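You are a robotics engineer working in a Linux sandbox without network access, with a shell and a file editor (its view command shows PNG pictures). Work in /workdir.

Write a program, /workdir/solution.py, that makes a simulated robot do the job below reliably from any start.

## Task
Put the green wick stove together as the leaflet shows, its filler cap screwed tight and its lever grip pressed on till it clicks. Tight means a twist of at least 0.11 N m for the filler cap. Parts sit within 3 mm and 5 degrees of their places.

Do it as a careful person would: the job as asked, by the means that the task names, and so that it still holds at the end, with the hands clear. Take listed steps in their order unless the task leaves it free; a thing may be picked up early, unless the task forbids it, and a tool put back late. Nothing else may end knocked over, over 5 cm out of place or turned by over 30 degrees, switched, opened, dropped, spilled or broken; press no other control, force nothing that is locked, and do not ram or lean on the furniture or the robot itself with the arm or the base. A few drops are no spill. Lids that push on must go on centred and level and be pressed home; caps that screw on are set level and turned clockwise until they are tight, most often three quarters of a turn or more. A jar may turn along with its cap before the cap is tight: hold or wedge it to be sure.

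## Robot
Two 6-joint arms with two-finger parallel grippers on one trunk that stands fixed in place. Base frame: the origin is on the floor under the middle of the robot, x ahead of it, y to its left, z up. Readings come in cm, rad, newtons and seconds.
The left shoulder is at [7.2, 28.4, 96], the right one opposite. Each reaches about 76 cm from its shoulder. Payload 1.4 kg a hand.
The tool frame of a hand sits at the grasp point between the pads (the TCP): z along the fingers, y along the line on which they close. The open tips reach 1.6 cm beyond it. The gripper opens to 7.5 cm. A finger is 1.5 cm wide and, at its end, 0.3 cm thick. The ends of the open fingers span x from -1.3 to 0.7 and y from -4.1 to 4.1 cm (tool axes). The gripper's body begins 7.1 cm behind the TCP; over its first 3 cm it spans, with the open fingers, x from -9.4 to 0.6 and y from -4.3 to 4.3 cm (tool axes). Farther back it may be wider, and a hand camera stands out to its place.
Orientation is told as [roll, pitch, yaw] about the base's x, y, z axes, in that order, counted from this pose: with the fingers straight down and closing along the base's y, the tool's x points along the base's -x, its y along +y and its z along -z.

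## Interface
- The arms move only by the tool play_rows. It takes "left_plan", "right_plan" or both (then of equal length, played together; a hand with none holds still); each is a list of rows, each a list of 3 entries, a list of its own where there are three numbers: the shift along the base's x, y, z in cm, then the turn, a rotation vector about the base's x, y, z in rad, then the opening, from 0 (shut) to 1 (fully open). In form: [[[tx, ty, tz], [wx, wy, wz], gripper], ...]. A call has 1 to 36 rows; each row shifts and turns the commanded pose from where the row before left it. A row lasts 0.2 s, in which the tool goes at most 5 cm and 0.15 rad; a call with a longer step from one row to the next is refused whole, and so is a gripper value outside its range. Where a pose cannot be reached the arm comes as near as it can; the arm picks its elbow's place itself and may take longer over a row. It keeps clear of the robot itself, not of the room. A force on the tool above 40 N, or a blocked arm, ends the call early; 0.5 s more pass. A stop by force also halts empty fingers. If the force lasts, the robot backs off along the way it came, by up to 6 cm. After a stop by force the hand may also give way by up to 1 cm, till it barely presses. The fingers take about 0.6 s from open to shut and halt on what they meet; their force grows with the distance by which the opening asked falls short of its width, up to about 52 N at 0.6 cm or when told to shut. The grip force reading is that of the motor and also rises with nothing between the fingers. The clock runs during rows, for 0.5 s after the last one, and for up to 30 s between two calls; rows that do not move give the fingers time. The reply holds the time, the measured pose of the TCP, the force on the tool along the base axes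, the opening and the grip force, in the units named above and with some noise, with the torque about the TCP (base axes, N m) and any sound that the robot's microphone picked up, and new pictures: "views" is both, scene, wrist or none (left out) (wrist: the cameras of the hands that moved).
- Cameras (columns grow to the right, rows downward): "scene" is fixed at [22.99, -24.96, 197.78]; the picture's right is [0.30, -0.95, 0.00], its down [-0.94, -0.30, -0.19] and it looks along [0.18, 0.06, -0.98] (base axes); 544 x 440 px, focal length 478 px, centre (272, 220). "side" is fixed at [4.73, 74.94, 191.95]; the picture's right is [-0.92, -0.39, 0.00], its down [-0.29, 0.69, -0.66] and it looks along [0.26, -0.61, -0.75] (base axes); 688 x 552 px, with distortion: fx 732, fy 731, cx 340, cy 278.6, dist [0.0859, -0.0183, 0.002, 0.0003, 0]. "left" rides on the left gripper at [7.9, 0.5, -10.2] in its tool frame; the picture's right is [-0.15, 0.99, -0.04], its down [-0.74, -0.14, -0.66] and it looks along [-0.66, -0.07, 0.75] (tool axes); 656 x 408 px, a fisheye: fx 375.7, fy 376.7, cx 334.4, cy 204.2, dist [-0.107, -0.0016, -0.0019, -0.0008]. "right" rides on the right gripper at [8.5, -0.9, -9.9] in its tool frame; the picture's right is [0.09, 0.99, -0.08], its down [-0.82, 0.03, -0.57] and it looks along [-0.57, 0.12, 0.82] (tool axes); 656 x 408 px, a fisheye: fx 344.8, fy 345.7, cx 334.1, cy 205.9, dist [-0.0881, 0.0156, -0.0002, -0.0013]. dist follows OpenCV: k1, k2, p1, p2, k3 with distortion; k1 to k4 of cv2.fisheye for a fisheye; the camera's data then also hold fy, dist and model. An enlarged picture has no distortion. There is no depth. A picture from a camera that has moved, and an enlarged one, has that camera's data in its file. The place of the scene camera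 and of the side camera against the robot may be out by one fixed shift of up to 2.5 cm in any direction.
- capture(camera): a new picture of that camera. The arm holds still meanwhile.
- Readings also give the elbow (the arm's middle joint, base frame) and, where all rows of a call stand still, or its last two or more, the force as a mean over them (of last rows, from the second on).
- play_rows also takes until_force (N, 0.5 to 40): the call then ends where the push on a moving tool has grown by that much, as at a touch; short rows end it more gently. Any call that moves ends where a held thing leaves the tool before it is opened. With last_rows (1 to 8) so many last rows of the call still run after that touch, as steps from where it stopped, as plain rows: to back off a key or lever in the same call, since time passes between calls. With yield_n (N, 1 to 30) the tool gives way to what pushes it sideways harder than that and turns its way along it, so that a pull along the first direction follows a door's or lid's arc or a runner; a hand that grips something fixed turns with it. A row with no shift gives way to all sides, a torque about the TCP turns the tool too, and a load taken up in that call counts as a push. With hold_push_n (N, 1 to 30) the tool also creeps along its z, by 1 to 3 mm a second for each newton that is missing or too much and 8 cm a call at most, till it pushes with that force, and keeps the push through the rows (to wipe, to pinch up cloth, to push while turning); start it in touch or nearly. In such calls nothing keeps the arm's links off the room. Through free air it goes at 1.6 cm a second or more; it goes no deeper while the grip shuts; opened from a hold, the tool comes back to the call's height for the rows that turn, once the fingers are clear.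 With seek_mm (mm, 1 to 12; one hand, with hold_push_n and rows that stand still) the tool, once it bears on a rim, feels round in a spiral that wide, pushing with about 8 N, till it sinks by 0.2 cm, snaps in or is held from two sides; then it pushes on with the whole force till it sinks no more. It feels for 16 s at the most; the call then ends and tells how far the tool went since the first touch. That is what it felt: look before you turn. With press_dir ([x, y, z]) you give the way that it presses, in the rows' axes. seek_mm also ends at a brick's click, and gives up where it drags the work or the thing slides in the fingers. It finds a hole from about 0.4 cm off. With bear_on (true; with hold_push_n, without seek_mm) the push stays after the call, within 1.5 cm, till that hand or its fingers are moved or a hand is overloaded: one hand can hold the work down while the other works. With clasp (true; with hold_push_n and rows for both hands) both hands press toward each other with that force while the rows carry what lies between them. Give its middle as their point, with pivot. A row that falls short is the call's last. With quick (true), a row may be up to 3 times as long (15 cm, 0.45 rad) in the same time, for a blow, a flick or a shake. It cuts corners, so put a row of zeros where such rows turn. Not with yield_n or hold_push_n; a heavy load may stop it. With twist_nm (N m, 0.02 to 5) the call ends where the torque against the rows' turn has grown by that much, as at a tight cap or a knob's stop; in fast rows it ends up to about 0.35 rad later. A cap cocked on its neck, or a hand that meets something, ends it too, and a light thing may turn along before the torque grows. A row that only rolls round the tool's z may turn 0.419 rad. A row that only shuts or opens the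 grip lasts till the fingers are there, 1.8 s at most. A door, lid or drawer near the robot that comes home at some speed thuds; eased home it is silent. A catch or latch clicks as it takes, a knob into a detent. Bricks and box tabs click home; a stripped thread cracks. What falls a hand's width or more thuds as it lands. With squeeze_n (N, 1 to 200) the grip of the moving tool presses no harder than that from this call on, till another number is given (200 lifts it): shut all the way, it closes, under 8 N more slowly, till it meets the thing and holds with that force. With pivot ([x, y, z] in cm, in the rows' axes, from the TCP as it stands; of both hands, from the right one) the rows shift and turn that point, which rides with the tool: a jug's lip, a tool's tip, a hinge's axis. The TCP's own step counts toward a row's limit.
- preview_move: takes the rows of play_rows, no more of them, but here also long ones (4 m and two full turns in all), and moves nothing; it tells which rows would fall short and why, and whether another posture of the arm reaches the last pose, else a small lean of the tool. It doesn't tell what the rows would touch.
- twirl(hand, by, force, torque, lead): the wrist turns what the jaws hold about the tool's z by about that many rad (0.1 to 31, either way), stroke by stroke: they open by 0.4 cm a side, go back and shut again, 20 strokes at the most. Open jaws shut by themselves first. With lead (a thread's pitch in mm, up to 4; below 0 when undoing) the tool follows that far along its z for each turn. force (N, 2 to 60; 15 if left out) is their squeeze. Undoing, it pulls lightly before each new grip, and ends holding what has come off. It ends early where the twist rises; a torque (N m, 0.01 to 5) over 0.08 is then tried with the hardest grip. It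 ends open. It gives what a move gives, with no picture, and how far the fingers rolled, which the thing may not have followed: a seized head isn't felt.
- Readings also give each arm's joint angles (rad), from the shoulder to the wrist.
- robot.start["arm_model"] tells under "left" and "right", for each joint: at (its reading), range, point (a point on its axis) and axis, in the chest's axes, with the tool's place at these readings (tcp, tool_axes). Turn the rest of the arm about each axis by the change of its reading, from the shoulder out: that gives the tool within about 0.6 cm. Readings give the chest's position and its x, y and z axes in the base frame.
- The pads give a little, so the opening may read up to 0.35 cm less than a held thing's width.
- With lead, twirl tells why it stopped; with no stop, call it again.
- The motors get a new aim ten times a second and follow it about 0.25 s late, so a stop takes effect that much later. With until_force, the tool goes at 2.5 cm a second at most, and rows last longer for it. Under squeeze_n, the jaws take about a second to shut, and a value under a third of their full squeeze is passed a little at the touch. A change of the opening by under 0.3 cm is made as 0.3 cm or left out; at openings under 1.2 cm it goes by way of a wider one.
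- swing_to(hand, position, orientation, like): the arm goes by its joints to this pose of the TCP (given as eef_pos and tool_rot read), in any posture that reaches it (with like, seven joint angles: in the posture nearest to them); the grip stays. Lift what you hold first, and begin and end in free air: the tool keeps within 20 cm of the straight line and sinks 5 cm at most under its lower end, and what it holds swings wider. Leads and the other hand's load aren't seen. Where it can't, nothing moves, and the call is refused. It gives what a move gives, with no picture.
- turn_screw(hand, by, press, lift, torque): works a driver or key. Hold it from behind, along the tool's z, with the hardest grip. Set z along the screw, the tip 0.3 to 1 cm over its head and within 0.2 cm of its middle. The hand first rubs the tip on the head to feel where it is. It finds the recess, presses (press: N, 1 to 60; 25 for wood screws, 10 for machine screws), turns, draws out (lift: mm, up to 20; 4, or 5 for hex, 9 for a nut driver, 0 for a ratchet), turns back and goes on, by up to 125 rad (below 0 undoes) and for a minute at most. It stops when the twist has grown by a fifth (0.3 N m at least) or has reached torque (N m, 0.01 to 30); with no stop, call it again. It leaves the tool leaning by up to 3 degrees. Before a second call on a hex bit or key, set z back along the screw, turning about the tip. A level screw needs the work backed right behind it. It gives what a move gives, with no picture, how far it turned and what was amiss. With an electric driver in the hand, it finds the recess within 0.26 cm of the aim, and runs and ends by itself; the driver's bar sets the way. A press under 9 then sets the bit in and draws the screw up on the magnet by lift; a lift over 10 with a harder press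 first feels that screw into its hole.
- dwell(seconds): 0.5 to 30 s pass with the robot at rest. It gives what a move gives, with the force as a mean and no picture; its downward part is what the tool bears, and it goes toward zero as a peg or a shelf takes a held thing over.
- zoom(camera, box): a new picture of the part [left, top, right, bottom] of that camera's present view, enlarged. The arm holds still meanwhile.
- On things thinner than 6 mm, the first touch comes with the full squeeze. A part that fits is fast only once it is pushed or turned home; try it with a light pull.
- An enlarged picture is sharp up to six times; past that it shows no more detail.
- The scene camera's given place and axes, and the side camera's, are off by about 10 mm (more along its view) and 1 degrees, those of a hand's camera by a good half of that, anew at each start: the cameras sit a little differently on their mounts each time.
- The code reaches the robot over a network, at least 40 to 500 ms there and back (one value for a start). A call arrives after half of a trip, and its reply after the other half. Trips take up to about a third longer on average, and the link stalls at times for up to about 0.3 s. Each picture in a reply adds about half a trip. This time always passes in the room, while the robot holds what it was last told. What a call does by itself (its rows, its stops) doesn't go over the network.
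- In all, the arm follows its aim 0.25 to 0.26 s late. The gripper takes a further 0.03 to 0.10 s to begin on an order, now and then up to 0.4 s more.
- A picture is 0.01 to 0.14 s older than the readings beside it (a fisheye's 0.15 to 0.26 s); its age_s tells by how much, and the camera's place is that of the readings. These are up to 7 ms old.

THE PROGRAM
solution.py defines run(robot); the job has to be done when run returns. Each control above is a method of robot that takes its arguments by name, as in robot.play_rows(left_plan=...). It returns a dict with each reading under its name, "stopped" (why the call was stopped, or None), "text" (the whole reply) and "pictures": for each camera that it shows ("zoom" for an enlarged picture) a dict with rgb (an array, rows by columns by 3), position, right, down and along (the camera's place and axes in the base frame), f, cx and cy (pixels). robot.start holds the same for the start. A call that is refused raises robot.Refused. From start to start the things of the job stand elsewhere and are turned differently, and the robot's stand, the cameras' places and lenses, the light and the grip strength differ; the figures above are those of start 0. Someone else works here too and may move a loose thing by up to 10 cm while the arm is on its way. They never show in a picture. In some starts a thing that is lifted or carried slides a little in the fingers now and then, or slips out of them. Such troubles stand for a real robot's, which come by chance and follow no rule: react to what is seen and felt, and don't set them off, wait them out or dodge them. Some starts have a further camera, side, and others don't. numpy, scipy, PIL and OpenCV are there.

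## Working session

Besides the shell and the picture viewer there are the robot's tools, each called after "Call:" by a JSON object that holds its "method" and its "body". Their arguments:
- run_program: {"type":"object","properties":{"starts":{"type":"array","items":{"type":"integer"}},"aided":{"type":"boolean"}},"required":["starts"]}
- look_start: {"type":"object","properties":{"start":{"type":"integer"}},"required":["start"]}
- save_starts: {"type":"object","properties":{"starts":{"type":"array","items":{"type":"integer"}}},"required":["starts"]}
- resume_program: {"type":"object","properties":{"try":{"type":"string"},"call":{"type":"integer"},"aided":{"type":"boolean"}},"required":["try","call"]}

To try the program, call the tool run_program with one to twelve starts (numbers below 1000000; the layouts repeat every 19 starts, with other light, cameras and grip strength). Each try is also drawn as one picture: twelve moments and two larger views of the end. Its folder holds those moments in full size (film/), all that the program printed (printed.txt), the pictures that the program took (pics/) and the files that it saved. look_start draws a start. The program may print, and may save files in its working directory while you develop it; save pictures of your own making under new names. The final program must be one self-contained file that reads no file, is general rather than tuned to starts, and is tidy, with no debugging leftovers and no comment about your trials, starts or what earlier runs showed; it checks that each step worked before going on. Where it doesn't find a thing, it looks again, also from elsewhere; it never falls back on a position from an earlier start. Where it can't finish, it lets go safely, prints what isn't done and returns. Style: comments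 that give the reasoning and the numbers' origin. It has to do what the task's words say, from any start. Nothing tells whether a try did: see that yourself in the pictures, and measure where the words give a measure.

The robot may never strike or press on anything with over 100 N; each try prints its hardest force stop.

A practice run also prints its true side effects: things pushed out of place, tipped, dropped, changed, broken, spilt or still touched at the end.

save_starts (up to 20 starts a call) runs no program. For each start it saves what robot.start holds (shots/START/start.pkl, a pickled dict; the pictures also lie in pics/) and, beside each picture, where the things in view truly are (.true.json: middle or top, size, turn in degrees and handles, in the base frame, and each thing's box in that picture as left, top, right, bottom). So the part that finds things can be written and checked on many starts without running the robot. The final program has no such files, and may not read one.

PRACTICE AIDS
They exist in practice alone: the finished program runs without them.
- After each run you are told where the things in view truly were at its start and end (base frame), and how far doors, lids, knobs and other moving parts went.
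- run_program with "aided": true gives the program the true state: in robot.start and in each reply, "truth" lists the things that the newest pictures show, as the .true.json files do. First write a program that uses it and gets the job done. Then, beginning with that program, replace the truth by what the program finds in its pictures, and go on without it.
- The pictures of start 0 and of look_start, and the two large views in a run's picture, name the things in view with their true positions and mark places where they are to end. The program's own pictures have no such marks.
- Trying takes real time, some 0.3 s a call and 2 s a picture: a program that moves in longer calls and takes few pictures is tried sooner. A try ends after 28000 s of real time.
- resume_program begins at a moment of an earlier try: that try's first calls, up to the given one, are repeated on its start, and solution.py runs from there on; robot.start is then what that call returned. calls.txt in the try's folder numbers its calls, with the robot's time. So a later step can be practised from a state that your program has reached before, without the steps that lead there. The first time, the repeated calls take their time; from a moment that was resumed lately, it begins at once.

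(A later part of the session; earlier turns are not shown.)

```bash
cd /workdir && cat src/l_plan.py src/g_arm.py
```

```text
from k_survey import *

# ---------------------------------------------------------------------------
# Choosing the arm and the grasp
# ---------------------------------------------------------------------------

PINCH = np.array([0, 0, 0.8])  # on the tool: half way from its centre point to the fingertips
# For a hand heading along the part's x: where it may pinch, the width there, and the free space
# that each open finger gets. The hand may come from any heading, so sleeves are taken by their
# wall and rings by their band at the side, where the fingers lie along it.
PINCHES = {
    "grip": ([(0, 0, 1.7), (0, 0, 1.4)], (2.1, 2.8), 0.65),
    "cap": ([(0, 0, 1.45)], 3.2, 0.85),
    "wick": ([(0, 0, 10.1)], 0.9, 0.65),
    "narrow sleeve": ([(0, 0, 6.0)], 5.7, 0.9),
    "spreader": ([(0, 0, 2.3)], 1.4, 0.8),
    "wide sleeve": ([(0, -4.78, 7.8), (0, 4.78, 7.8)], 0.3, 0.63),
    "shield": ([(0, -6.0, 9.25), (0, 6.0, 9.25)], 0.3, 0.53),
    "post": ([(0, 0, 12.9), (0, 0, 13.7)], 1.18, 0.65),
    "ring": ([(0, -8.65, 1.9), (0, 8.65, 1.9)], 4.64, 0.9),
    "stand": ([(0, -7.5, 1.15), (0, 7.5, 1.15)], 1.1, 0.7),
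}
SPARE_ON_SEAT = {"shield": 0.18, "cap": 0.35}  # the wide sleeve and the burner plate are close by
# How far a part rises from its seat till it is free of it.
SEAT_DEPTH = {"grip": 1.3, "cap": 1.03, "wick": 9.0, "narrow sleeve": 2.8, "spreader": 0.8,
              "wide sleeve": 10.1, "shield": 10.1, "post": 3.0, "ring": 1.55, "stand": 1.1}
YAWS, TILTS = np.arange(48) * 7.5 * DEG, np.arange(-18, 19) * 7.5 * DEG
AS_HELD = (-1, 0, 0)  # where `grasps` lists the one that a part is in
GOOD = 0.5  # a quality above which no detour is worth looking for


@functools.lru_cache(None)
def pinch_poses(name, scale):
    """Tool poses in a part's frame, by pinch, tilt and heading; which of them have the hand
    clear of the rest of the part; and the width of each pinch."""
    points, width, spare = PINCHES[name]
    ahead = pose(scale * np.array(points)[:, None, None], hand_axes(0.0, TILTS[:, None]))
    usable = np.ones((len(points), len(TILTS), len(YAWS)), bool)
    if name == "grip":  # its second pinch is from end to end, which there are but two ways of
        ahead[1, :2, 0, :3, :3] = about(0, np.array([-90, 90]) * DEG) @ FINGERS_DOWN
        usable[1, 2:] = False
    tools = upright((0, 0, 0), YAWS) @ ahead @ pose(-PINCH)
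    balls, part = hand_balls(np.max(width) + 2 * spare), Thing(name, SHAPES[name], np.eye(4), scale)
    usable &= clearance([part], apply(tools, balls[:, :3]), balls[:, 3], 0.3) > 0.1
    return tools, usable, scale * np.broadcast_to(width, len(points))


def grasps(part):
    """Those, and for a part in a hand one more pinch: the true one."""
    tools, usable, widths = pinch_poses(part.name, round(part.scale * 200) / 200)
    if isinstance(part.frame.parent, Arm):
        tools = np.r_[tools, 0 * tools[:1] + upright((0, 0, 0), YAWS) @ inv(part.frame.local)]
        usable, widths = np.r_[usable, np.zeros_like(usable[:1])], [*widths, part.frame.parent.width]
        usable[AS_HELD[:2]] = True
    return tools, usable, widths


def quality(world, arm, part, tools, rise, gap, taken):
    """How well each of these tool poses serves to grasp a part, with a straight way `rise` cm up
    from it: about 1 with ample joint leeway and room round the hand, 0 if it can't be done.
    A grasp that is taken already has known errors, so it needs less margin."""
    balls, result = hand_balls(gap), np.zeros(len(tools))
    centres, radii = balls[:, :3], balls[:, 3]
    leeway = np.minimum(arm.leeway(tools), arm.leeway(shifted(tools, rise * UP))) + 0.04 * taken
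    heights = tools[:, 2, :3] @ centres.T + tools[:, 2, 3:] - radii - world.level
    # A pinch may be up to 0.6 cm shallower, so as to keep the tips off the table.
    body, tips = heights[:, centres[:, 2] < -3].min(1), heights.min(1) + 0.6
    keep = (leeway > LEEWAY) & (body > 0.8 - 0.4 * taken) & (tips > 0)
    if not keep.any():
        return result
    tools = tools[keep]
    rising = apply(tools, centres) + np.multiply.outer([0, 2, 4.5], UP)[:, None, None]
    read = apply(arm.as_read(arm.joints(tools)), centres)  # by this the robot keeps off itself
    free = np.minimum(clearance(world.things(part), rising, radii, 1.0).min(0) + 0.25 * taken,
                      clearance([TRUNK], read, radii, 1.0) + 0.3)
    scores = np.clip([leeway[keep] / 0.3, free / 0.5, body[keep] / 2], 0, 2)
    # Among those that serve, an upright hand with level jaws is the best.
    awkward = 0.1 * np.arccos(np.clip(-tools[:, 2, 2], -1, 1)) + np.abs(tools[:, 2, 1]).clip(0, 0.2)
    result[keep] = ((free > 0.05) * np.minimum(scores.min(0), tips[keep] / 0.6).clip(0, 1)
                    * (0.8 + 0.05 * scores.sum(0) - awkward))
    return result


def seats(world, name):
    """Where parts of that name belong, in the tank's frame."""
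    ring = SOCKETS[0, 2] + 14.5 - SEAT_DEPTH["ring"]
    heights = {"spreader": PLATE + 8.0 - SEAT_DEPTH["spreader"], "ring": ring, "stand": ring + 1.8}
    places = {"grip": [PIN - SEAT_DEPTH["grip"] * UP], "cap": [NECK - SEAT_DEPTH["cap"] * UP],
              "wick": TUBES, "post": SOCKETS}
    return pose(np.array(places.get(name, [heights.get(name, PLATE) * UP])) * world.scale)


class Place:
    """A pose of a part on a base frame, and how well each arm grasps it there, or `drop` cm over
    it. `depth` is how far the part has to rise to be free."""

    def __init__(self, world, part, base, local, drop=0.0, share=1.0):
        self.part, self.base, self.local, self.drop = part, base, local, drop
        self.is_seat = base is world.tank.frame
        self.is_fast = self.is_seat and part.name in FASTENED
        self.depth = part.scale * (SEAT_DEPTH[part.name] if self.is_seat else
                                   HOLE_DEPTH if world.owner(base) else 0.5)
        points, _, spare = PINCHES[part.name]
        spare = SPARE_ON_SEAT.get(part.name, spare) if self.is_seat else spare
        self.grasps, usable, widths = grasps(part)
        self.gaps = [round(min(width + 2 * spare, FULL_GAP), 1) for width in widths]
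        self.free = self.each = np.zeros((2, *usable.shape))
        for side, pinch in np.ndindex(2, len(widths)):
            tools, taken = shifted(self.T, drop * UP) @ self.grasps[pinch], pinch == len(points)
            use = usable[pinch] & (np.abs(tools[..., 2, 1]) < 0.35 + 0.3 * taken)
            self.each[side, pinch][use] = (1 - 0.04 * pinch) * quality(
                world, world.arms[side], part, tools[use], self.depth - drop + 2.5,
                self.gaps[pinch], taken)
        if part.name == "post" and base in [rack.frame for rack in world.named("long rack")]:
            self.each[:, 1:] = 0  # while a tight post is drawn, it creeps 1 cm out of the fingers
        if self.is_fast and part.name == "cap":  # the longer the clockwise stroke, the better
            ahead = [np.roll(self.free, steps, -1) for steps in range(12)]
            self.each = np.minimum.accumulate(ahead).mean(0)
        # Grasps that the part's symmetry makes the same count as the best of them.
        repeats = SYMMETRY.get(part.name, len(YAWS))
        self.serves = share * self.each.reshape(*self.each.shape[:-1], repeats, -1).max(-2)
        if base in world.arms:
            self.serves[:] = 0
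            self.serves[(world.arms.index(base), *AS_HELD)] = 1

    @property
    def T(self):
        return self.base.T @ self.local

    def heading(self, index):
        """The best of the headings that count as one in `serves`."""
        same = np.arange(index[3], len(YAWS), self.serves.shape[-1])
        return same[self.each[index[:3]][same].argmax()]

    def grasp(self, index):
        return self.grasps[index[1], index[2], self.heading(index)]


class Move:
    """Carrying a part from one place to another; `worth` says how good each grasp is there."""

    def __init__(self, world, source, target, worth, discount=1.0):
        both = np.minimum(source.serves, worth) * (1 + 0.05 * (source.serves + worth))
        # After a mishap, don't insist on the very same grasp.
        both *= 1 - 0.1 * min(world.mishaps, 4) * world.random.random(both.shape)
        self.index = np.unravel_index(both.argmax(), both.shape)
        self.value, self.arm = discount * both[self.index], world.arms[self.index[0]]
        self.part, self.source, self.target = source.part, source, target


def present_place(world, part):
    return Place(world, part, part.frame.parent, part.frame.local)


def postures(world, part):
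    """Its present place. Of a rod that lies, the other end may be the top as well, and a short
    part that lies swivels into jaws that are somewhat askew."""
    yield present_place(world, part)
    if part.frame.parent is world.table and abs(part.T[2, 2]) < 0.5:
        turns = [np.pi] if part.name in RODS else [0.35, -0.35] * (part.name in FASTENED)
        for turn in turns:
            T = upright(part.middle, turn) @ shifted(part.T, -part.middle)
            yield Place(world, part, world.table, inv(world.table.T) @ T, share=abs(np.cos(turn)) ** 4)


def free_spots(world, part, count):
    """Roomy spots on the table. It surely reaches as far as the things that stood on it."""
    spots = np.insert(lattice(*WORK_AREA, 1.5), 2, world.level, 1)
    spots = spots[np.max(spots[:, :2] @ world.top[:, :2].T + world.top[:, 2], 1) < -3]
    column = spots[:, None] + np.multiply.outer([1, 4, 7, 10], UP)
    free = clearance(world.things(part), column, 0.0, part.radius + 6) - part.radius
    for thing in world.named("tank", "ring", "stand", "shield", "wide sleeve"):  # nor inside these
        if thing is not part:
            free[norm(spots - thing.T[:3, 3]) < norm(thing.shape.extent[0, :2])] = 0
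    spots, free, chosen = spots[free > 1], free[free > 1], []
    apart = 30 - 0.5 * norm(spots[:, :2] - [35, 0])  # first where both arms reach well
    for _ in range(min(count, len(spots))):
        chosen.append(spots[np.argmax(np.minimum(apart, 14) + free - 0.15 * spots[:, 0])])
        apart = np.minimum(apart if len(chosen) > 1 else np.inf, norm(spots - chosen[-1]))
    return chosen


def stopovers(world, part):
    """Places at which a part can be let go and taken anew. Rods stand only in a rack."""
    if part.name in RODS:
        for rack in world.named(*RACK_HOLES):
            for hole in np.array(RACK_HOLES[rack.name]) * part.scale:
                rivals = [rod for rod in world.on(rack.frame) if rod is not part]
                if (part.name, rack.name) != ("post", "long rack") and all(
                        norm(rod.frame.local[:2, 3] - hole[:2]) > 1.5 for rod in rivals):
                    yield Place(world, part, rack.frame, pose(hole))
    rests = [np.eye(4)] * (part.name not in RODS)
    rests += [lying(part.name)] * int(part.name in ROLLERS and part.T[2, 2] < 0.7)
    for place, rest in itertools.product(free_spots(world, part, 12), rests):
        count = 1 + 3 * (part.name in SYMMETRY) if rest[2, 2] > 0.9 else 12
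        for yaw in np.arange(count) * 2 * np.pi / SYMMETRY.get(part.name, 1) / count:
            T = upright(place, yaw) @ pose(rest[:3, 3] * part.scale, rest[:3, :3])
            yield Place(world, part, world.table, inv(world.table.T) @ T)


def detour(world, sources, targets):
    """The first of up to four moves that bring a part to a target by way of stopovers."""
    stops, moves = list(stopovers(world, sources[0].part)), []
    worth = np.max([target.serves for target in targets], 0)
    for discount in (0.6, 0.4, 0.27) if stops else ():
        worths = [np.minimum(stop.serves, np.minimum(stop.serves, worth).max()) for stop in stops]
        moves += [Move(world, source, *pair, discount)
                  for pair in zip(stops, worths) for source in sources]
        worth = np.max(worths, 0)
    return moves


def clearing(world, source):
    """Moves that set a loose part aside which keeps the hands from the source."""
    part = source.part
    for other in world.on(world.table):
        near = norm(other.middle - part.middle) < other.radius + part.radius + 12
        if other is part or other.name not in PINCHES or not near:
            continue
        world.parts.remove(other)
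        freed = present_place(world, part).serves.max()
        world.parts.append(other)
        if freed > source.serves.max() + 0.3:
            start = present_place(world, other)
            yield from (Move(world, start, stop, stop.serves, 0.25 * freed)
                        for stop in stopovers(world, other)
                        if norm(stop.T[:3, 3] - part.middle) > other.radius + 15)


def best_move(moves, part):
    move = max(moves, key=lambda move: move.value, default=None)
    if move is None or move.value <= 0:
        raise Trouble(f"no hand can get the {part.name} to a place")
    return move


def next_move(world, parts, seat):
    """The best way to get one of these like parts to the seat, or nearer to it."""
    # A socket far behind the shield may only be reached by letting the post fall the last cm.
    targets = [Place(world, parts[0], world.tank.frame, seat, drop)
               for drop in ((0.0, 1.0) if parts[0].name == "post" else (0.0,))]
    sources, moves = [], []
    for source in itertools.chain.from_iterable(postures(world, part) for part in parts):
        sources.append(source)
        moves += [Move(world, source, target, target.serves, 1 - 0.6 * target.drop)
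                  for target in targets]
        if max(move.value for move in moves) > 0.95:
            break
    source = max(sources, key=lambda source: source.serves.max())
    if max(move.value for move in moves) < GOOD and not source.is_fast:
        moves += detour(world, [each for each in sources if each.part is source.part], targets)
        moves += clearing(world, source) if source.serves.max() < GOOD else []
    return best_move(moves, parts[0])
from f_parts import *

# ---------------------------------------------------------------------------
# An arm: where it truly is, and how to get it somewhere
# ---------------------------------------------------------------------------

FULL_GAP = 7.5
# Sections through a finger, from pictures of it: z, x from and to, y from and to its inner face.
FINGER = np.array([(-5.8, -8.85, 0.56, 0.4, 2.7), (-3.8, -4.39, 0.55, 0.24, 1.9),
                   (-1.16, -1.94, 0.53, 0.08, 0.79), (1.55, -0.57, 0.55, 0.0, 0.3)])


class Trouble(Exception):
    """A step didn't work out."""


@functools.lru_cache(64)
def hand_shape(gap):
    pieces = [block([(x, side * (gap / 2 + y), section[0]) for section in pair
                     for x in section[1:3] for y in section[3:]], BLACK)
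              for side in (-1, 1) for pair in zip(FINGER, FINGER[1:])]
    half = max(4.5, gap / 2 + 2.9)
    return Shape(*pieces, box((-9.4, 0.6), (-half, half), (-9.2, -5.8), BLACK, edges=False))


@functools.lru_cache(64)
def hand_balls(gap):
    """The hand as rows of x, y, z and radius: motor, camera and its stalk, body, fingers."""
    balls = [(-4.4, 0, z, 3.2) for z in (-11, -14, -17)] + [(9.6, 0, -12, 2.2), (8.4, 0, -10.5, 1.6)]
    balls += [(x, 0, -12.2, 1.2) for x in (0, 2, 4, 6)]
    half = max(3.2, gap / 2 + 1.6)
    balls += [(x, y, -7.7, 1.6) for x in np.linspace(-8, -0.8, 4) for y in np.linspace(-half, half, 4)]
    for z in (1.42, 0.9, 0.3, -0.4, -1.16, -2, -2.9, -3.8, -4.8, -5.8):
        x0, x1, y0, y1 = (np.interp(z, FINGER[:, 0], column) for column in FINGER.T[1:])
        r = (y1 - y0) / 2
        balls += [(x, side * (gap / 2 + y0 + r), z, r)
                  for x in np.linspace(x0 + r, x1 - r, 3 if z > -4 else 4) for side in (-1, 1)]
    return np.array(balls)


def camera_pose(picture):
    axes = np.transpose([picture["right"], picture["down"], picture["along"]])
    return pose(picture["position"], rot(rotvec(axes)))


class Arm:
    """The readings come from the motors. The true tool pose T follows from them with the arm's
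    foot, its joints' zeros and a little play in each joint, all unknowns of the belief."""

    PLAY = np.diag(np.square([0.0012, 0.001, 0.0012, 0.0022, 0.0022, 0.002]))  # scatter of fixes
    LASH = 0.0015  # rad by which the turntable trails its motor, which no weight takes up
    STIFFNESS = np.array([80, 80, 80, 10, 10, 10])  # N m per rad: force read against joint lag

    def __init__(self, world, side):
        start, belief = world.robot.start, world.belief
        self.world, self.side, self.belief = world, side, belief
        self.outward = 1 if side == "left" else -1
        self.linkage = Linkage(start, side)
        self.foot = Frame(belief, None, self.linkage.foot, spread(0.75, 0.012))
        self.zeros, self.play = belief.take(spread(0.03, 0.03)), belief.take(self.PLAY)
        self.held, self.width = None, 0.0  # the part in the jaws, and how wide it is there
        self.lash, self.q = 0.0, None
        self.read(start)
        mount = inv(self.as_read(self.q)) @ camera_pose(start["pictures"][side])
        self.camera = Frame(belief, self, mount, spread(0.5, 0.009))
        self.opening = FULL_GAP
        # The soft joints trail their command: in free air by `droop`, and by more under a force.
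        self.command, self.droop = self.as_read(self.q), np.zeros(6)

    def read(self, reply):
        axes = Rotation.from_euler("xyz", reply[self.side + "_tool_rot"]).as_matrix()
        tool = pose(reply[self.side + "_eef_pos"], axes @ FINGERS_DOWN)
        q = self.linkage.inverse(inv(self.linkage.foot) @ tool)
        if self.q is not None:
            self.lash = np.clip(self.lash - (q[0] - self.q[0]), -self.LASH, self.LASH)
            self.belief.fade(self.play, np.exp(-0.003 - norm(q - self.q) / 0.8), self.PLAY)
        self.q, self.links = q, q + self.linkage.sag(q) + [self.lash, 0, 0, 0, 0, 0]
        self.gap = reply[self.side + "_finger_gap"]
        self.force = np.array(reply[self.side + "_ft_force"], float)
        self.moment = np.array(reply[self.side + "_moment"], float)

    def as_read(self, q):
        return self.linkage.foot @ self.linkage.forward(q)

    @property
    def angles(self):
        return self.links + self.belief.x[self.zeros] + self.belief.x[self.play]

    @property
    def T(self):
        return self.foot.T @ self.linkage.forward(self.angles)

    def twists(self):
        J, foot = self.foot.twists(), self.foot.T
        _, points, axes = self.linkage.chain(self.angles)
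        J[:, self.play] = J[:, self.zeros] = turning(axes @ foot[:3, :3].T, apply(foot, points))
        return J

    def joints(self, T):
        """The readings at which the tool truly is at T."""
        q = self.linkage.inverse(inv(self.foot.T) @ T) - (self.angles - self.links)
        return q - self.linkage.sag(q) - [self.lash, 0, 0, 0, 0, 0]

    def leeway(self, T):
        straight = self.linkage.inverse(inv(self.foot.T) @ T)[..., 2] - self.linkage.limits[2, 0]
        return np.minimum(self.linkage.leeway(self.joints(T)), straight)

    def balls(self, q, on_tool):
        """Centres and radii for the links and for balls that ride on the tool, at readings q."""
        tool, points, _ = self.linkage.chain(q + self.angles - self.q)
        mix = np.maximum(0, 1 - np.abs(np.r_[np.linspace(1.4, 3, 9), 3.5][:, None] - np.arange(6)))
        centres = np.concatenate([mix @ points, apply(tool, on_tool[:, :3])], -2)
        return apply(self.foot.T, centres), np.r_[np.full(len(mix), 4.8), on_tool[:, 3]]

    @property
    def lead(self):
        return self.linkage.inverse(inv(self.linkage.foot) @ self.command) - self.q

    @property
    def strain(self):
        """The cm by which the tool would move if nothing held it back."""
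        return between(self.as_read(self.q), self.as_read(self.q + self.lead - self.droop))[:3]

    def play_rows(self, commands, rest=1, **options):
        """Command these poses, one in each row, and add some still rows."""
        commands = [self.command, *commands]
        commands = np.array(commands + commands[-1:] * rest)
        for first in range(0, len(commands) - 1, 36):
            batch = commands[first:first + 37]
            rows = [[step[:3], step[3:], float(self.opening / FULL_GAP)]
                    for step in between(batch[:-1], batch[1:]).tolist()]
            reply = self.world.call("play_rows", **{self.side + "_plan": rows}, **options)
            self.command = batch[-1]
            if reply["stopped"] or "out of reach" in reply["text"]:
                self.command, self.droop = self.as_read(self.q), np.zeros(6)
                raise Trouble(reply["stopped"] or f"the {self.side} arm fell short")

    def follow(self, path, pace, **options):
        """Go through the readings in `path` at `pace` cm a row, easing in and out."""
        path = np.concatenate([[self.q], np.reshape(path, (-1, 6))]) + self.lead
        fine = np.concatenate([np.linspace(a, b, 20) for a, b in zip(path, path[1:])])
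        steps = between(self.as_read(fine[:-1]), self.as_read(fine[1:]))
        # 36 cm to the radian keeps a turn within its limit as long as a shift is.
        way = np.r_[0, np.cumsum(np.maximum(norm(steps[:, :3]), 36 * norm(steps[:, 3:])))]
        ease = [0.3, 0.6] if way[-1] > 2 * pace else []
        rows = np.cumsum(ease + [1] * int(way[-1] / pace + 1 - 2 * sum(ease)) + ease[::-1])
        stops = np.transpose([np.interp(rows / rows[-1] * way[-1], way, joint) for joint in fine.T])
        self.play_rows(self.as_read(stops), **options)

    def slide(self, T, pace=1.5, **options):
        """Go in a straight line."""
        line = nudge(self.T, np.linspace(0, between(self.T, T), 6)[1:])
        self.follow(self.joints(line), pace, **options)

    def lift(self, T, pace=1.5):
        """Go straight up to T. A load makes the arm sag, which a second go makes up for."""
        self.slide(T, pace)
        if T[2, 3] - self.T[2, 3] > 0.3:
            self.slide(T, pace)

    def bear(self, T, force, point, **options):
        """Go to T and press with a force at that point of the tool. Each joint is commanded just
        as far beyond as its spring needs, so that the soft wrist doesn't fold under the load."""
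        lead = self.droop + self.linkage.torques(self.q, force, point) / self.STIFFNESS
        self.follow(self.joints(T) + lead - self.lead, 3.0, **options)

    def relax(self):
        """Take the strain out of the joints."""
        self.follow(self.q + self.droop - self.lead, 2.0)

    def settle(self, T, within, point=(0, 0, 0), tries=8):
        """Friction leaves the soft joints a little off their aim: correct until that point of
        the tool is within so many cm of where T puts it. Returns how far off it is."""
        for turn in range(tries + 1):
            miss = norm((apply(self.T, point) - apply(T, point)) * [1, 1, 0.5])
            miss = max(miss, 6 * norm(between(self.T, T)[3:]))
            if miss < within * (1 + 0.15 * turn) or turn == tries:
                return miss
            if turn and norm(self.strain) > 2.2:
                self.relax()
                raise Trouble(f"something is in the {self.side} hand's way")
            self.follow(self.joints(T), 2.0)

    def set_gap(self, gap):
        self.opening = gap
        self.play_rows([], rest=2)
```

```bash
cd /workdir && cat src/f_parts.py src/d_view.py
```

```text
from e_kin import *

# ---------------------------------------------------------------------------
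# The stove's parts and what else stands about. The sizes were measured in close-up pictures and
# hold for a tank 24 cm across; one common scale for them all is found at each start. Every
# origin is the middle of the underside, and the tank's x points along its lever.
# ---------------------------------------------------------------------------

TUBES = circle(3.8, 8, 1.2, 22.5 * DEG)  # where the wicks' feet end up
SOCKETS = circle(9.5, 3, 5.5, 30 * DEG)  # and the posts'
NECK, PIN = np.array([0, 9.6, 8.8]), np.array([14.2, 0, 8.2])  # their tops
PLATE = 9.42  # the floor of the burner plate
HOLE_DEPTH = 3.9
RACK_HOLES = {
    "long rack": [(x, y, 0.6) for x in (-5.4, -1.8, 1.8, 5.4) for y in (-2.0, 2.0)],
    "short rack": [(x, 0, 0.6) for x in (-4.5, 0, 4.5)],
}


def rod(radius, length, colour):
    return Shape(lathe([(0, 0), (radius - 0.16, 0), (radius, 0.3), (radius, length - 0.3),
                        (radius - 0.16, length), (0, length)], colour))


def sleeve(inner, outer, height, colour, rim):
    return Shape(lathe([(inner, 0), (outer, 0), (outer, height), (inner, height), (inner, 0)],
                       colour, colours={2: rim}, blind=(0, 4)))


def fin(angle):
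    side = [(7.0, 0), (10.4, 0), (10.4, 2.75), (4.0, 2.75), (4.0, 2.0)]
    return block([about(2, angle) @ [r, y, z] for r, z in side for y in (-0.28, 0.28)], BLACK)


def leaflet():
    """A card that leans back by 30 degrees, with the three darkest of its pictures."""
    lean = about(1, 30 * DEG)
    pictures = [circle(size, 12)[:, ::-1] * [1, 1, squat] + [0, y, z] for y, z, size, squat in
                ((14.8, 21.3, 3.9, 0.74), (-5.0, 4.2, 2.9, 1.15), (-15.2, 4.4, 3.4, 1.0))]
    card = np.array(list(itertools.product([0], (-20.8, 20.8), (0, 29.4))))
    return Shape(block(np.r_[card, card + [0.1, 0, 0]] @ lean.T, PAPER),
                 *[block(np.r_[p, p - [0.02, 0, 0]] @ lean.T, GREEN) for p in pictures])


SHAPES = {
    "tank": Shape(
        lathe([(11.935, 0), (11.935, 4.72), (11.29, 5.49), (0, 5.49)], GREEN, blind=(0,)),
        lathe([(0, 9.0), (6.69, 9.0), (6.69, 10.2), (6.43, 10.2), (6.43, PLATE), (0, PLATE)],
              IRON, colours={1: BLACK, 3: BLACK}),
        lathe([(0.955, 5.49), (0.955, 8.8), (0.79, 8.8), (0, 8.8)], BRASS, NECK, {2: IRON}),
        lathe([(0.35, 6.8), (0.35, 8.0), (0.25, 8.2), (0, 8.2)], STEEL, PIN, blind=(1,)),
        box((3, 15.2), (-0.85, 0.85), (6.5, 6.8), STEEL),
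        *[lathe([(0.75, PLATE), (0.75, 10.2), (0.6, 10.2), (0.6, 9.43), (0, 9.43)], IRON, at,
                {1: STEEL, 3: BLACK}, blind=(3,)) for at in TUBES],
        *[lathe([(0.75, 5.49), (0.75, 9.0)], IRON, at, blind=(0, 1)) for at in TUBES],
        *[lathe([(1.04, 5.49), (1.04, 8.5), (0.78, 8.5), (0.78, 5.5), (0, 5.5)], GREEN, at,
                {1: PALE_GREEN, 3: BLACK}, blind=(3,)) for at in SOCKETS]),
    "grip": Shape(lathe([(0, 0.01), (0.49, 0.01), (0.79, 0), (1.09, 2.4), (0.79, 2.8), (0, 2.8)],
                        RED, colours={0: BLACK})),
    "cap": Shape(lathe([(0, 0), (1.61, 0), (1.61, 1.97), (0, 1.97)], BRASS)),
    "wick": rod(0.45, 11.0, COTTON),
    "narrow sleeve": sleeve(2.7, 2.84, 8.0, TIN, COTTON),
    "spreader": Shape(lathe([(0, 0.8), (3.1, 0.8), (3.1, 1.04), (0.7, 1.24), (0.7, 2.64),
                             (0.5, 2.87), (0, 2.87)], IRON, colours={3: BLACK}),
                      lathe([(0, 0), (2.4, 0), (2.4, 0.8)], IRON, blind=(2,))),
    "wide sleeve": sleeve(4.78, 4.93, 9.0, TIN, COTTON),
    "shield": sleeve(5.95, 6.1, 10.0, GREEN, PALE_GREEN),
    "post": rod(0.59, 14.5, BLACK),
    "ring": Shape(lathe([(6.38, 1.55), (11.02, 1.55), (11.02, 2.9), (10.76, 2.9), (10.76, 1.8),
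                         (6.38, 1.8), (6.38, 1.55)], GREEN, colours={2: PALE_GREEN}, blind=(6,)),
                  *[lathe([(0.59, 1.8), (0, 1.9)], STEEL, at) for at in SOCKETS],
                  *[lathe([(0, 0), (1.0, 0), (1.0, 1.55)], STEEL, at, blind=(2,))
                    for at in SOCKETS]),
    "stand": Shape(lathe([(7.0, 0), (8.1, 0), (8.1, 0.6), (7.0, 0.6), (7.0, 0)], BLACK,
                         blind=(4,)), *[fin((45 + 90 * k) * DEG) for k in range(4)]),
    "long rack": Shape(box((-7.25, 7.25), (-3.75, 3.75), (0, 4.5), OAK)),
    "short rack": Shape(box((-6.75, 6.75), (-3.0, 3.0), (0, 4.5), OAK)),
    "leaflet": leaflet(),
}
# How often a shape repeats in a full turn about its z; the others are round.
SYMMETRY = {"tank": 1, "leaflet": 1, "long rack": 2, "short rack": 2, "ring": 3, "stand": 4}
RODS, FASTENED = ("wick", "post"), ("grip", "cap")
ROLLERS = (*RODS, "grip", "cap", "narrow sleeve", "wide sleeve", "shield")  # can lie on their side
from c_belief import *

# ---------------------------------------------------------------------------
# Pictures, and fitting shapes to the edges in them
# ---------------------------------------------------------------------------

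# A step of a fit has nine numbers: shift, turn, scale, and a swelling of the thing's lower and of
# its upper end, which stands for blur, shading and errors of the shape.
STEP = 9


class View:
    """An enlarged picture (they have no distortion) with its camera's pose T."""

    def __init__(self, name, picture, T):
        self.name, self.rgb, self.T = name, picture["rgb"], T
        self.f = picture["f"]
        # The camera's data count from the picture's corner, OpenCV from the first pixel's middle.
        self.centre = np.array([picture["cx"], picture["cy"]]) - 0.5
        self.size = np.array(self.rgb.shape[1::-1])
        self.blurred = {}

    def project(self, points):
        local = (points - self.T[:3, 3]) @ self.T[:3, :3]
        return self.f * local[..., :2] / np.maximum(local[..., 2:], 1e-3) + self.centre

    def rays(self, pixels):
        flat = (np.asarray(pixels, float) - self.centre) / self.f
        return np.concatenate([flat, np.ones(flat.shape[:-1] + (1,))], -1) @ self.T[:3, :3].T

    def detail(self, place):
        """Pixels to the cm at that place."""
        return self.f / norm(place - self.T[:3, 3])

    def inside(self, pixels, margin=3):
        return np.all((pixels > margin) & (pixels < self.size - 1 - margin), -1)

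    def colours(self, pixels, blur):
        level = round(2 * np.log2(blur))
        if level not in self.blurred:
            self.blurred[level] = cv2.GaussianBlur(np.float32(self.rgb), (0, 0), 2 ** (level / 2))
        return cv2.remap(self.blurred[level], np.float32(pixels), None, cv2.INTER_LINEAR,
                         borderMode=cv2.BORDER_REPLICATE)


class Outline:
    """The edges of a thing that a view should show, with the contrast to expect between the
    places `width` pixels to either side of each."""

    def __init__(self, view, thing, others, width=1.0, most=600):
        self.view, self.thing, self.width = view, thing, width
        eye, axes, scene = view.T[:3, 3], thing.T[:3, :3], [thing, *others]
        edges = thing.shape.edges(thing.own(eye), 6 / view.detail(thing.middle))
        own, along, out = edges
        use = np.flatnonzero(view.inside(view.project(thing.at(own))))
        self.share = len(use) / len(own)
        own, along, out = (column[thinned(use, 2 * most)] for column in edges)
        points = thing.at(own)
        seen = cast(scene, eye, points + 0.015 * out @ axes.T - eye)[0] > 1
        self.share *= seen.sum() / max(len(seen), 1)
        own, along, out, points = own[seen], along[seen], out[seen], points[seen]
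        pixels = view.project(points)
        across = unit(view.project(points + 0.01 * along @ axes.T) - pixels)[:, ::-1] * [1, -1]
        sides = np.concatenate([pixels - width * across, pixels + width * across])
        before, after = np.split(tone(cast(scene, eye, view.rays(sides))[1]), 2)
        use = thinned(np.flatnonzero(norm(after - before) > 0.08), most)
        self.own, self.out, self.across = own[use], out[use], across[use]
        self.contrast = (after - before)[use]

    def __len__(self):
        return len(self.own)

    def slopes(self):
        """Pixels by which each point moves across its edge with each number of a step."""
        thing = self.thing
        points, out = thing.at(self.own)[:, None], self.out[:, None] @ thing.T[:3, :3].T
        lever, high = points - thing.T[:3, 3], self.own[:, 2:, None] / (2 * thing.shape.middle[2])
        motions = np.concatenate([np.eye(3) + 0 * lever, np.cross(np.eye(3), lever),
                                  lever / thing.scale, out * (1 - high), out * high], 1)
        flow = (self.view.project(points + 1e-4 * motions) - self.view.project(points)) / 1e-4
        return np.einsum("nki,ni->nk", flow, self.across)

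    def strength(self, before, after, rows=slice(None)):
        """From 0 to 1: how well the colours on two sides of a place suit each edge."""
        step, expected = tone(after) - tone(before), self.contrast[rows]
        size = np.sqrt(np.einsum("...i,...i", step, step)) + 1e-6
        agreement = np.einsum("nki,ni->nk", step, np.float32(unit(expected))) / size
        # A weak expected contrast may be reversed by shadows and reflections; a strong one not.
        floor = np.clip(1.0 - norm(expected) / 0.9, 0.0, 0.6)
        return size / (size + 0.15) * np.clip(2 * agreement, floor[:, None], 1)

    def search(self, reach):
        """The best edge within `reach` pixels of each point: its offset and its strength."""
        pixels = self.view.project(self.thing.at(self.own))
        stride = max(0.5, reach / 12)
        offsets = np.arange(-14, 15) * stride
        colours = self.view.colours(pixels[:, None] + offsets[:, None] * self.across[:, None],
                                    0.7 if reach < 10 else 1.4)
        slope = norm(colours[:, 2:] - colours[:, :-2])
        strength = self.strength(colours[:, :-4], colours[:, 4:])
        left, middle, right = slope[:, :-2], slope[:, 1:-1], slope[:, 2:]
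        offsets = offsets[2:-2]
        strength *= (middle >= left) & (middle > right) & (np.abs(offsets) <= reach)
        best = np.arange(len(pixels)), np.argmax(strength * np.exp(-(offsets / reach) ** 2), 1)
        fraction = (right - left)[best] / (2 * (2 * middle - left - right)[best] + 1e-6)
        return offsets[best[1]] + np.clip(fraction, -0.5, 0.5) * stride, strength[best]

    def scores(self, poses, most):
        """The mean strength of so many of the edges, for each of many trial poses."""
        rows = thinned(np.arange(len(self)), most)
        pixels = self.view.project(apply(poses, self.own[rows] * self.thing.scale)).swapaxes(0, 1)
        aside = self.across[rows, None] * self.width
        before, after = (self.view.colours(pixels + k * aside, self.width / 2) for k in (-1, 1))
        return np.mean(self.strength(before, after, rows) * self.view.inside(pixels, 0), 0)


def thinned(items, most):
    return items[np.linspace(0, len(items) - 1, min(len(items), most)).astype(int)]


def rough_steps(view, thing, others, doubt):
    """First guesses for a fit: try poses scattered as the doubt allows, then ever closer round
    the best of them. The wider the doubt, the more guesses there are to ask for."""
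    variances, axes = np.linalg.eigh(doubt)
    root, random = axes * np.sqrt(np.maximum(variances, 0)), np.random.default_rng(0)
    pixels = np.sqrt(np.mean(norm(Outline(view, thing, others, most=100).slopes() @ root) ** 2))
    for _ in range(int(np.clip(pixels / 6, pixels > 2, 5))):
        best = np.zeros((12, STEP))
        for size in 1.3 / 2.5 ** np.arange(5):
            outline = Outline(view, thing.nudged(root @ best[0]), others,
                              np.clip(size * pixels / 7, 1.5, 10), most=120)
            if size * pixels < 2 or len(outline) < 8:
                break
            trials = np.r_[best, np.repeat(best, 100, 0) + random.normal(0, size, (1200, STEP))]
            scores = outline.scores(nudge(thing.T, (trials @ root.T)[:, :6]), 120)
            best = trials[np.argsort(0.001 * norm(trials) ** 2 - scores)[:12]]
        yield root @ best[0]


class Fit:
    """A thing drawn onto the edges of one view, from a first step and within a prior doubt.
    The picture's own cost of a step s is s @ information @ s - 2 * pull @ s."""

    def __init__(self, view, thing, others, doubt, step, reaches):
        self.support = self.count = 0
        # Edges are found to half a pixel; shapes are true to about 0.15 mm.
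        variance = 0.5 ** 2 + (0.015 * view.detail(thing.middle)) ** 2
        for turn, reach in enumerate(reaches):
            if turn in (0, len(reaches) - 2):
                outline = Outline(view, thing.nudged(step), others)
                if len(outline) < 10:
                    return
            offsets, strength = outline.search(reach)
            J = outline.slopes()
            offsets = offsets + J[:, :7] @ step[:7]
            for _ in range(4):
                weight = strength * (strength > 0.25)
                weight = weight / (1 + ((offsets - J @ step) / (0.4 * reach)) ** 2) ** 2
                # Neighbouring points err alike: all of them count as 25 at the most.
                weight *= min(0.5, 25 / (weight.sum() + 1e-9)) / variance
                self.information, self.pull = (J.T * weight) @ J, (J.T * weight) @ offsets
                step = self.best_step(doubt)
            outline.thing = thing.nudged(step)
        self.step, self.thing, self.outline = step, outline.thing, outline
        self.count, self.support = len(outline), np.mean(outline.search(2.0)[1] > 0.33)

    def best_step(self, doubt):
        return doubt @ np.linalg.solve(self.information @ doubt + np.eye(STEP), self.pull)

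    def surprise(self, doubt):
        """Twice the negative log likelihood of the picture under a doubt, less a constant."""
        return (np.linalg.slogdet(self.information @ doubt + np.eye(STEP))[1]
                - self.pull @ self.best_step(doubt))


def lengthwise(view, thing, others, doubt, fit):
    """Only its ends tell that a rod has slid along itself, and they are too short to draw a fit
    from afar: try shifts, far beyond what the doubt makes likely."""
    axis = np.r_[thing.T[:3, 2], np.zeros(STEP - 3)]

    def evidence(fit):
        ends = np.abs(fit.outline.slopes() @ axis) > 0.3 * view.detail(thing.middle)
        return np.sum(fit.outline.search(2.0)[1][ends] - 0.4)

    reach, stride = min(10 * np.sqrt(axis @ doubt @ axis), 1.6), 8 / view.detail(thing.middle)
    if fit.support < 0.55 or reach < stride or evidence(fit) > 0.5:
        return fit
    fits = [Fit(view, thing, others, doubt, fit.step + shift * axis, (5, 2))
            for shift in np.arange(-reach, reach, stride)]
    best = max((found for found in fits if found.support >= fit.support), key=evidence, default=fit)
    return best if evidence(best) > max(evidence(fit) + 2, 1) else fit
```

```bash
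cd /workdir && cat dev/harness.py tools/dev.py tools/build.py tools/sum.sh dev/t_hunt.py; cat tools/ed.py
```

```text
"""Dev wrapper: logs calls and sightings of the program in src/ without touching it."""
import sys,time,pickle,os,json,glob,importlib,traceback,re
sys.path[:0]=['/workdir/src','/workdir/tools','/workdir/dev']
import numpy as np, cv2
np.set_printoptions(precision=2,suppress=True,linewidth=220)
S=dict(n=0,f=None,k=0,truth={},t=0,t0=time.time())
def log(*a):
    if S['f'] is None: S['f']=open('log.txt','w',buffering=1)
    print('%d'%S['n'],*a,file=S['f'])
class Spy:
    def __init__(s,robot): s.r=robot; s.start=robot.start; s.Refused=robot.Refused
    def __getattr__(s,k):
        if k.startswith('__') or k=='r': raise AttributeError(k)
        def f(**kw):
            try: r=getattr(s.r,k)(**kw)
            except s.Refused as e: S['n']+=1; log('REFUSED',k,e); raise
            S['n']+=1; S['t']=r.get('time_s',S['t'])
            if r.get('truth'): S['truth']=r['truth']
            extra=[l for l in r['text'].split('\n') if l.strip() and not re.match(r'(time_s|left_|right_|chest |left joints|right joints|stops so far)',l)] if 'time_s' in r else []
            if extra or r.get('stopped'): log('TEXT',k,r.get('stopped'),' | '.join(extra)[:400])
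            return r
        return f
def draw(v,ols):
    im=v.rgb[:,:,::-1].copy()
    for o in ols:
        if not len(o): continue
        px=v.project(o.thing.at(o.own)); ok=o.search(2.)[1]>.33
        for p,k in zip(px,ok): cv2.circle(im,tuple(np.round(p*8).astype(int)),7,(255,255,0) if k else (255,0,255),-1,cv2.LINE_AA,3)
    return im[::-1,::-1] if v.name in('left','right') else im
def patch(M):
    W=M.World; sight,match,settle=W.sight,W.match,M.Arm.settle
    def match2(s,*a,**k): S['fit']=match(s,*a,**k); return S['fit']
    def sight2(s,view,part,*a,**k):
        S['fit']=None; L0=part.frame.local; g0=part.frame.guess; C=view and s.cameras[view.name].T
        r=sight(s,view,part,*a,**k); f=S['fit']; S['k']+=1
        if f and f.count:
            log(' see#%d'%S['k'],view.name,part.name,r,'sup %.2f n%d sh%.2f'%(f.support,f.count,f.outline.share),'step',f.step[:3],f.step[3:6]/M.DEG,'sw %.3f'%f.step[7],'LOOSE' if part.frame.guess is not g0 else '')
            T=view.T; view.T=C; cv2.imwrite('s%04d.jpg'%S['k'],draw(view,[f.outline]),[1,80]); view.T=T
        else: log(' see',view and view.name,part.name,r)
        return r
    def settle2(s,*a,**k):
        n=S['n']; r=settle(s,*a,**k); log(' settle',s.side,'%.3f'%r,'calls',S['n']-n,'F',s.force,'strain',s.strain[:3]); return r
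    W.match,W.sight,M.Arm.settle=match2,sight2,settle2
def save(world,tag):
    r=world.robot; world.robot=None; pickle.dump((world,r.start,S['n']+S.get('base',0)),open(f'ck_{tag}.pkl','wb')); world.robot=r
    log('CHECKPOINT',tag,'sim',S['t'],'real',round(time.time()-S['t0']))
def restore(robot,path):
    world,start,S['base']=pickle.load(open(path,'rb')); robot.start=start; world.robot=robot
    import f_parts
    for p in world.parts: p.shape=f_parts.SHAPES[p.name]
    world.top=f_parts.ConvexHull(np.concatenate([p.at(p.shape.extent)[:,:2] for p in world.parts])).equations if not hasattr(world,'top') else world.top
    for a in world.arms: a.__dict__.pop('strain',0); a.__dict__.setdefault('droop',np.zeros(6)); a.__dict__.setdefault('command',a.as_read(a.q))
    D=world.__dict__
    for k,v in dict(random=np.random.default_rng(0),missing=[],sounds=[],mishaps=0).items(): D.setdefault(k,v)
    if 'tank' not in D: world.tank=world.named('tank')[0]
    for p in world.parts: p.__dict__.setdefault('known',True)
    for a in world.arms: a.__dict__.setdefault('width',a.gap+.1); a.linkage.limits[2,0]=a.linkage.crook+0.2
    return world
def report(world):
    for p in world.parts: log('  ',p.name,p.middle,'yaw %.0f'%np.degrees(np.arctan2(p.T[1,0],p.T[0,0])))
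    b=world.belief; log('scale %.4f level %.2f'%(world.scale,world.level))
    for a in world.arms: log(a.side,'zeros',b.x[a.zeros]*57.3,'sd',np.sqrt(np.diag(b.P)[a.zeros])*57.3,'cam',b.x[a.camera.slot][:3],'sd',np.sqrt(np.diag(b.P)[a.camera.slot][:3]))

def patch2(M):
    """log the job's steps and keep a checkpoint before each move"""
    import k_survey,m_handle,l_plan,j_route
    carry,inspect,get_clear,spot,survey,advance=M.carry,M.inspect,M.get_clear,k_survey.spot,M.survey,M.advance
    def advance2(w,name): save(w,str(S['n']+S.get('base',0))); advance(w,name)
    def carry2(w,m):
        log('=====',m.part.name,m.arm.side,'q %.2f'%m.value,'pinch',m.index[1],'tilt',round(M.TILTS[m.index[2]]/M.DEG),m.part.T[:3,3],m.target.T[:3,3],'SEAT' if m.target.is_seat else 'stop','cpu',round(time.process_time())); carry(w,m)
    def inspect2(w,p):
        e=M.between(M.respun(p.name,p.seat,p.frame.local),p.frame.local); log('RESULT',p.name,'%.2f'%M.misfit(p,w.tank.T@p.seat),e[:3],e[3:]/M.DEG); inspect(w,p)
    def get_clear2(w):
        if sys.exc_info()[0]: log('TROUBLE',sys.exc_info()[1],'@',' '.join('%s:%d'%(f.name,f.lineno) for f in traceback.extract_tb(sys.exc_info()[2])[3:]),'gaps',[a.gap for a in w.arms]); save(w,'t%d'%(S['n']+S.get('base',0)))
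        get_clear(w)
    def spot2(w,v,p,*a): r=spot(w,v,p,*a); log('SPOT',v.name,p.name,'%.2f'%r[0],r[1][:3,3],'up %.1f'%r[1][2,2]); return r
    def survey2(w): survey(w); report(w); log('rods',sorted(round(float(p.like_post),2) for p in w.named('wick','post'))); save(w,'survey')
    M.carry,M.inspect,M.get_clear,k_survey.spot,M.survey,M.advance=carry2,inspect2,get_clear2,spot2,survey2,advance2
    D=M.Delivery; check,sink,bear,hold=D.check,D.sink,M.Arm.bear,m_handle.take_hold
    def check2(s): r=check(s); log('  check %.2f h %.2f gap %.2f'%(r,s.height,s.arm.gap)); return r
    def sink2(s,*a): r=sink(s,*a); log('  sink',r if r else 'BLOCKED','h %.2f'%s.height,s.arm.force); return r
    def bear2(s,T,F,p,**k): bear(s,T,F,p,**k); log('  bear %.0f z %.2f'%(F[2],s.T[2,3]),s.force,'Mz',s.moment[2])
    def hold2(a,p,*k): hold(a,p,*k); log('  hold',p.name,a.gap)
    D.check,D.sink,M.Arm.bear,m_handle.take_hold=check2,sink2,bear2,hold2
def full(robot,ck=None,steps=None,before=None):
    import n_job as M
    patch(M); patch2(M); robot=Spy(robot)
    if steps: M.STEPS=steps
    if ck:
        w=restore(robot,'/workdir/runs/'+ck); M.World=lambda r: w; M.survey=before or (lambda w: None)
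    try: M.run(robot)
    except Exception: log('CRASH',traceback.format_exc()); print('CRASH')
    log('END sim',S['t'],'real',round(time.time()-S['t0']),'cpu',round(time.process_time()))
def old_view(w,run,call):
    """the zoom picture of that call as a View, with its arm put where it was"""
    from PIL import Image; import n_job as M
    z=[int(l.split()[0]) for l in open(run+'/calls.txt') if l.split()[-1]=='zoom']
    fs=sorted(glob.glob(run+'/pics/*_zoom.png'),key=lambda f:int(os.path.basename(f).split('_')[0])); f=fs[z.index(call)-len(z)]
    d=json.load(open(f[:-3]+'json')); d['rgb']=np.array(Image.open(f).convert('RGB')); C=M.camera_pose(d)
    def cost(n):
        c=w.cameras[n]
        return M.norm(C[:3,3]-(c.T if c.parent is None else c.parent.foot.T)[:3,3])
    name=min(w.cameras,key=cost)
    for l in open(run+'/log.txt'):
        p=l.split()
        if p[0]==str(call) and p[1].startswith('see'): name=p[2]; break
    c=w.cameras[name]
    if c.parent is not None:
        a=c.parent; a.q=a.linkage.inverse(M.inv(a.linkage.foot)@C@M.inv(c.guess)); a.links=a.q+a.linkage.sag(a.q)
    return M.View(name,d,c.T)
import sys
open('/workdir/solution.py','w').write('''import sys,os; sys.path.insert(0,'/workdir/dev')
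from harness import *
def run(robot):
    full(robot,*%s.get(int(os.getcwd().split('start')[-1]),()))
'''%(sys.argv[1] if len(sys.argv)>1 else '{}'))
"""Concatenate src/*.py into one file."""
import glob,re,sys
head=open('/workdir/src/HEAD.txt').read()
parts=[re.sub(r'^from [a-z]_\w+ import \*\n+','',open(f).read()).strip('\n') for f in sorted(glob.glob('/workdir/src/[a-z]_*.py'))]
out=sys.argv[1] if len(sys.argv)>1 else '/workdir/solution.py'
open(out,'w').write(head+'\n\n\n'.join(parts)+'\n')
#!/bin/bash
# usage: tools/sum.sh runs/028_*   : troubles and results
for d in "$@"; do echo "## $d $(grep -E ' END ' $d/log.txt | cut -d' ' -f3-)"; grep -E "TROUBLE|CRASH|TEXT" $d/log.txt | sed 's/carry2:[0-9]* //; s/[a-z_]*2:[0-9]* //g' | uniq -f1 | cut -c1-250; grep RESULT $d/log.txt | sed 's/ sleeve//' | awk '{printf "%s%s ", substr($3,1,2), $4} END {print ""}'; done
"""merit components of the true poses and best false ones, from the first panorama of runs"""
from harness import *
from n_job import *
from PIL import Image
class R: pass
def pano(w,run,name='scene',first=0):
    fs=sorted(glob.glob(run+'/pics/*_zoom.png'),key=lambda f:int(os.path.basename(f).split('_')[0]))[first:first+9]; it=iter(fs)
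    def zoom(n,win): f=next(it); return View(n,dict(json.load(open(f[:-3]+'json')),rgb=np.array(Image.open(f).convert('RGB'))),w.cameras[n].T)
    w.zoom=zoom; return panorama(w,name)
if __name__=='__main__':
  for run in sys.argv[2:]:
    if not os.path.exists(run+'/ck_survey.pkl'): continue
    w=restore(R(),run+'/ck_survey.pkl'); v=pano(w,run); allp=list(w.parts); out=[]
    for name in sys.argv[1].split(','):
        p=[q for q in allp if q.name==name][0]; T0=p.T; m0=p.middle; w.parts=[q for q in allp[:allp.index(p)] if q.name not in RODS]; p.known=False; F=[]
        for p.shape in guises(p,[]): F+=Hunt(w,v,p,WORK_AREA).finds(rests(name)[:1])
        p.shape=SHAPES[name]; p.frame.put(w.table,T0,NO_SLACK)
        near=[norm(p.placed(T).middle-m0)<2 for m,T in F]
        out.append('%s %.2f/%.2f'%(name[:5],max([0]+[f[0] for f,n in zip(F,near) if n]),max([0]+[f[0] for f,n in zip(F,near) if not n])))
    print(run[-2:],*out,flush=True)
def sub(f,a,b,n=1):
    s=open(f).read(); assert a in s,(f,a); open(f,'w').write(s.replace(a,b) if n==0 else s.replace(a,b,n))
def cut(f,a,b,new):
    """replace from the start of a up to (not including) b; b None = end of file"""
    s=open(f).read(); i=s.index(a); j=len(s) if b is None else s.index(b,i+1); open(f,'w').write(s[:i]+new+s[j:])
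```

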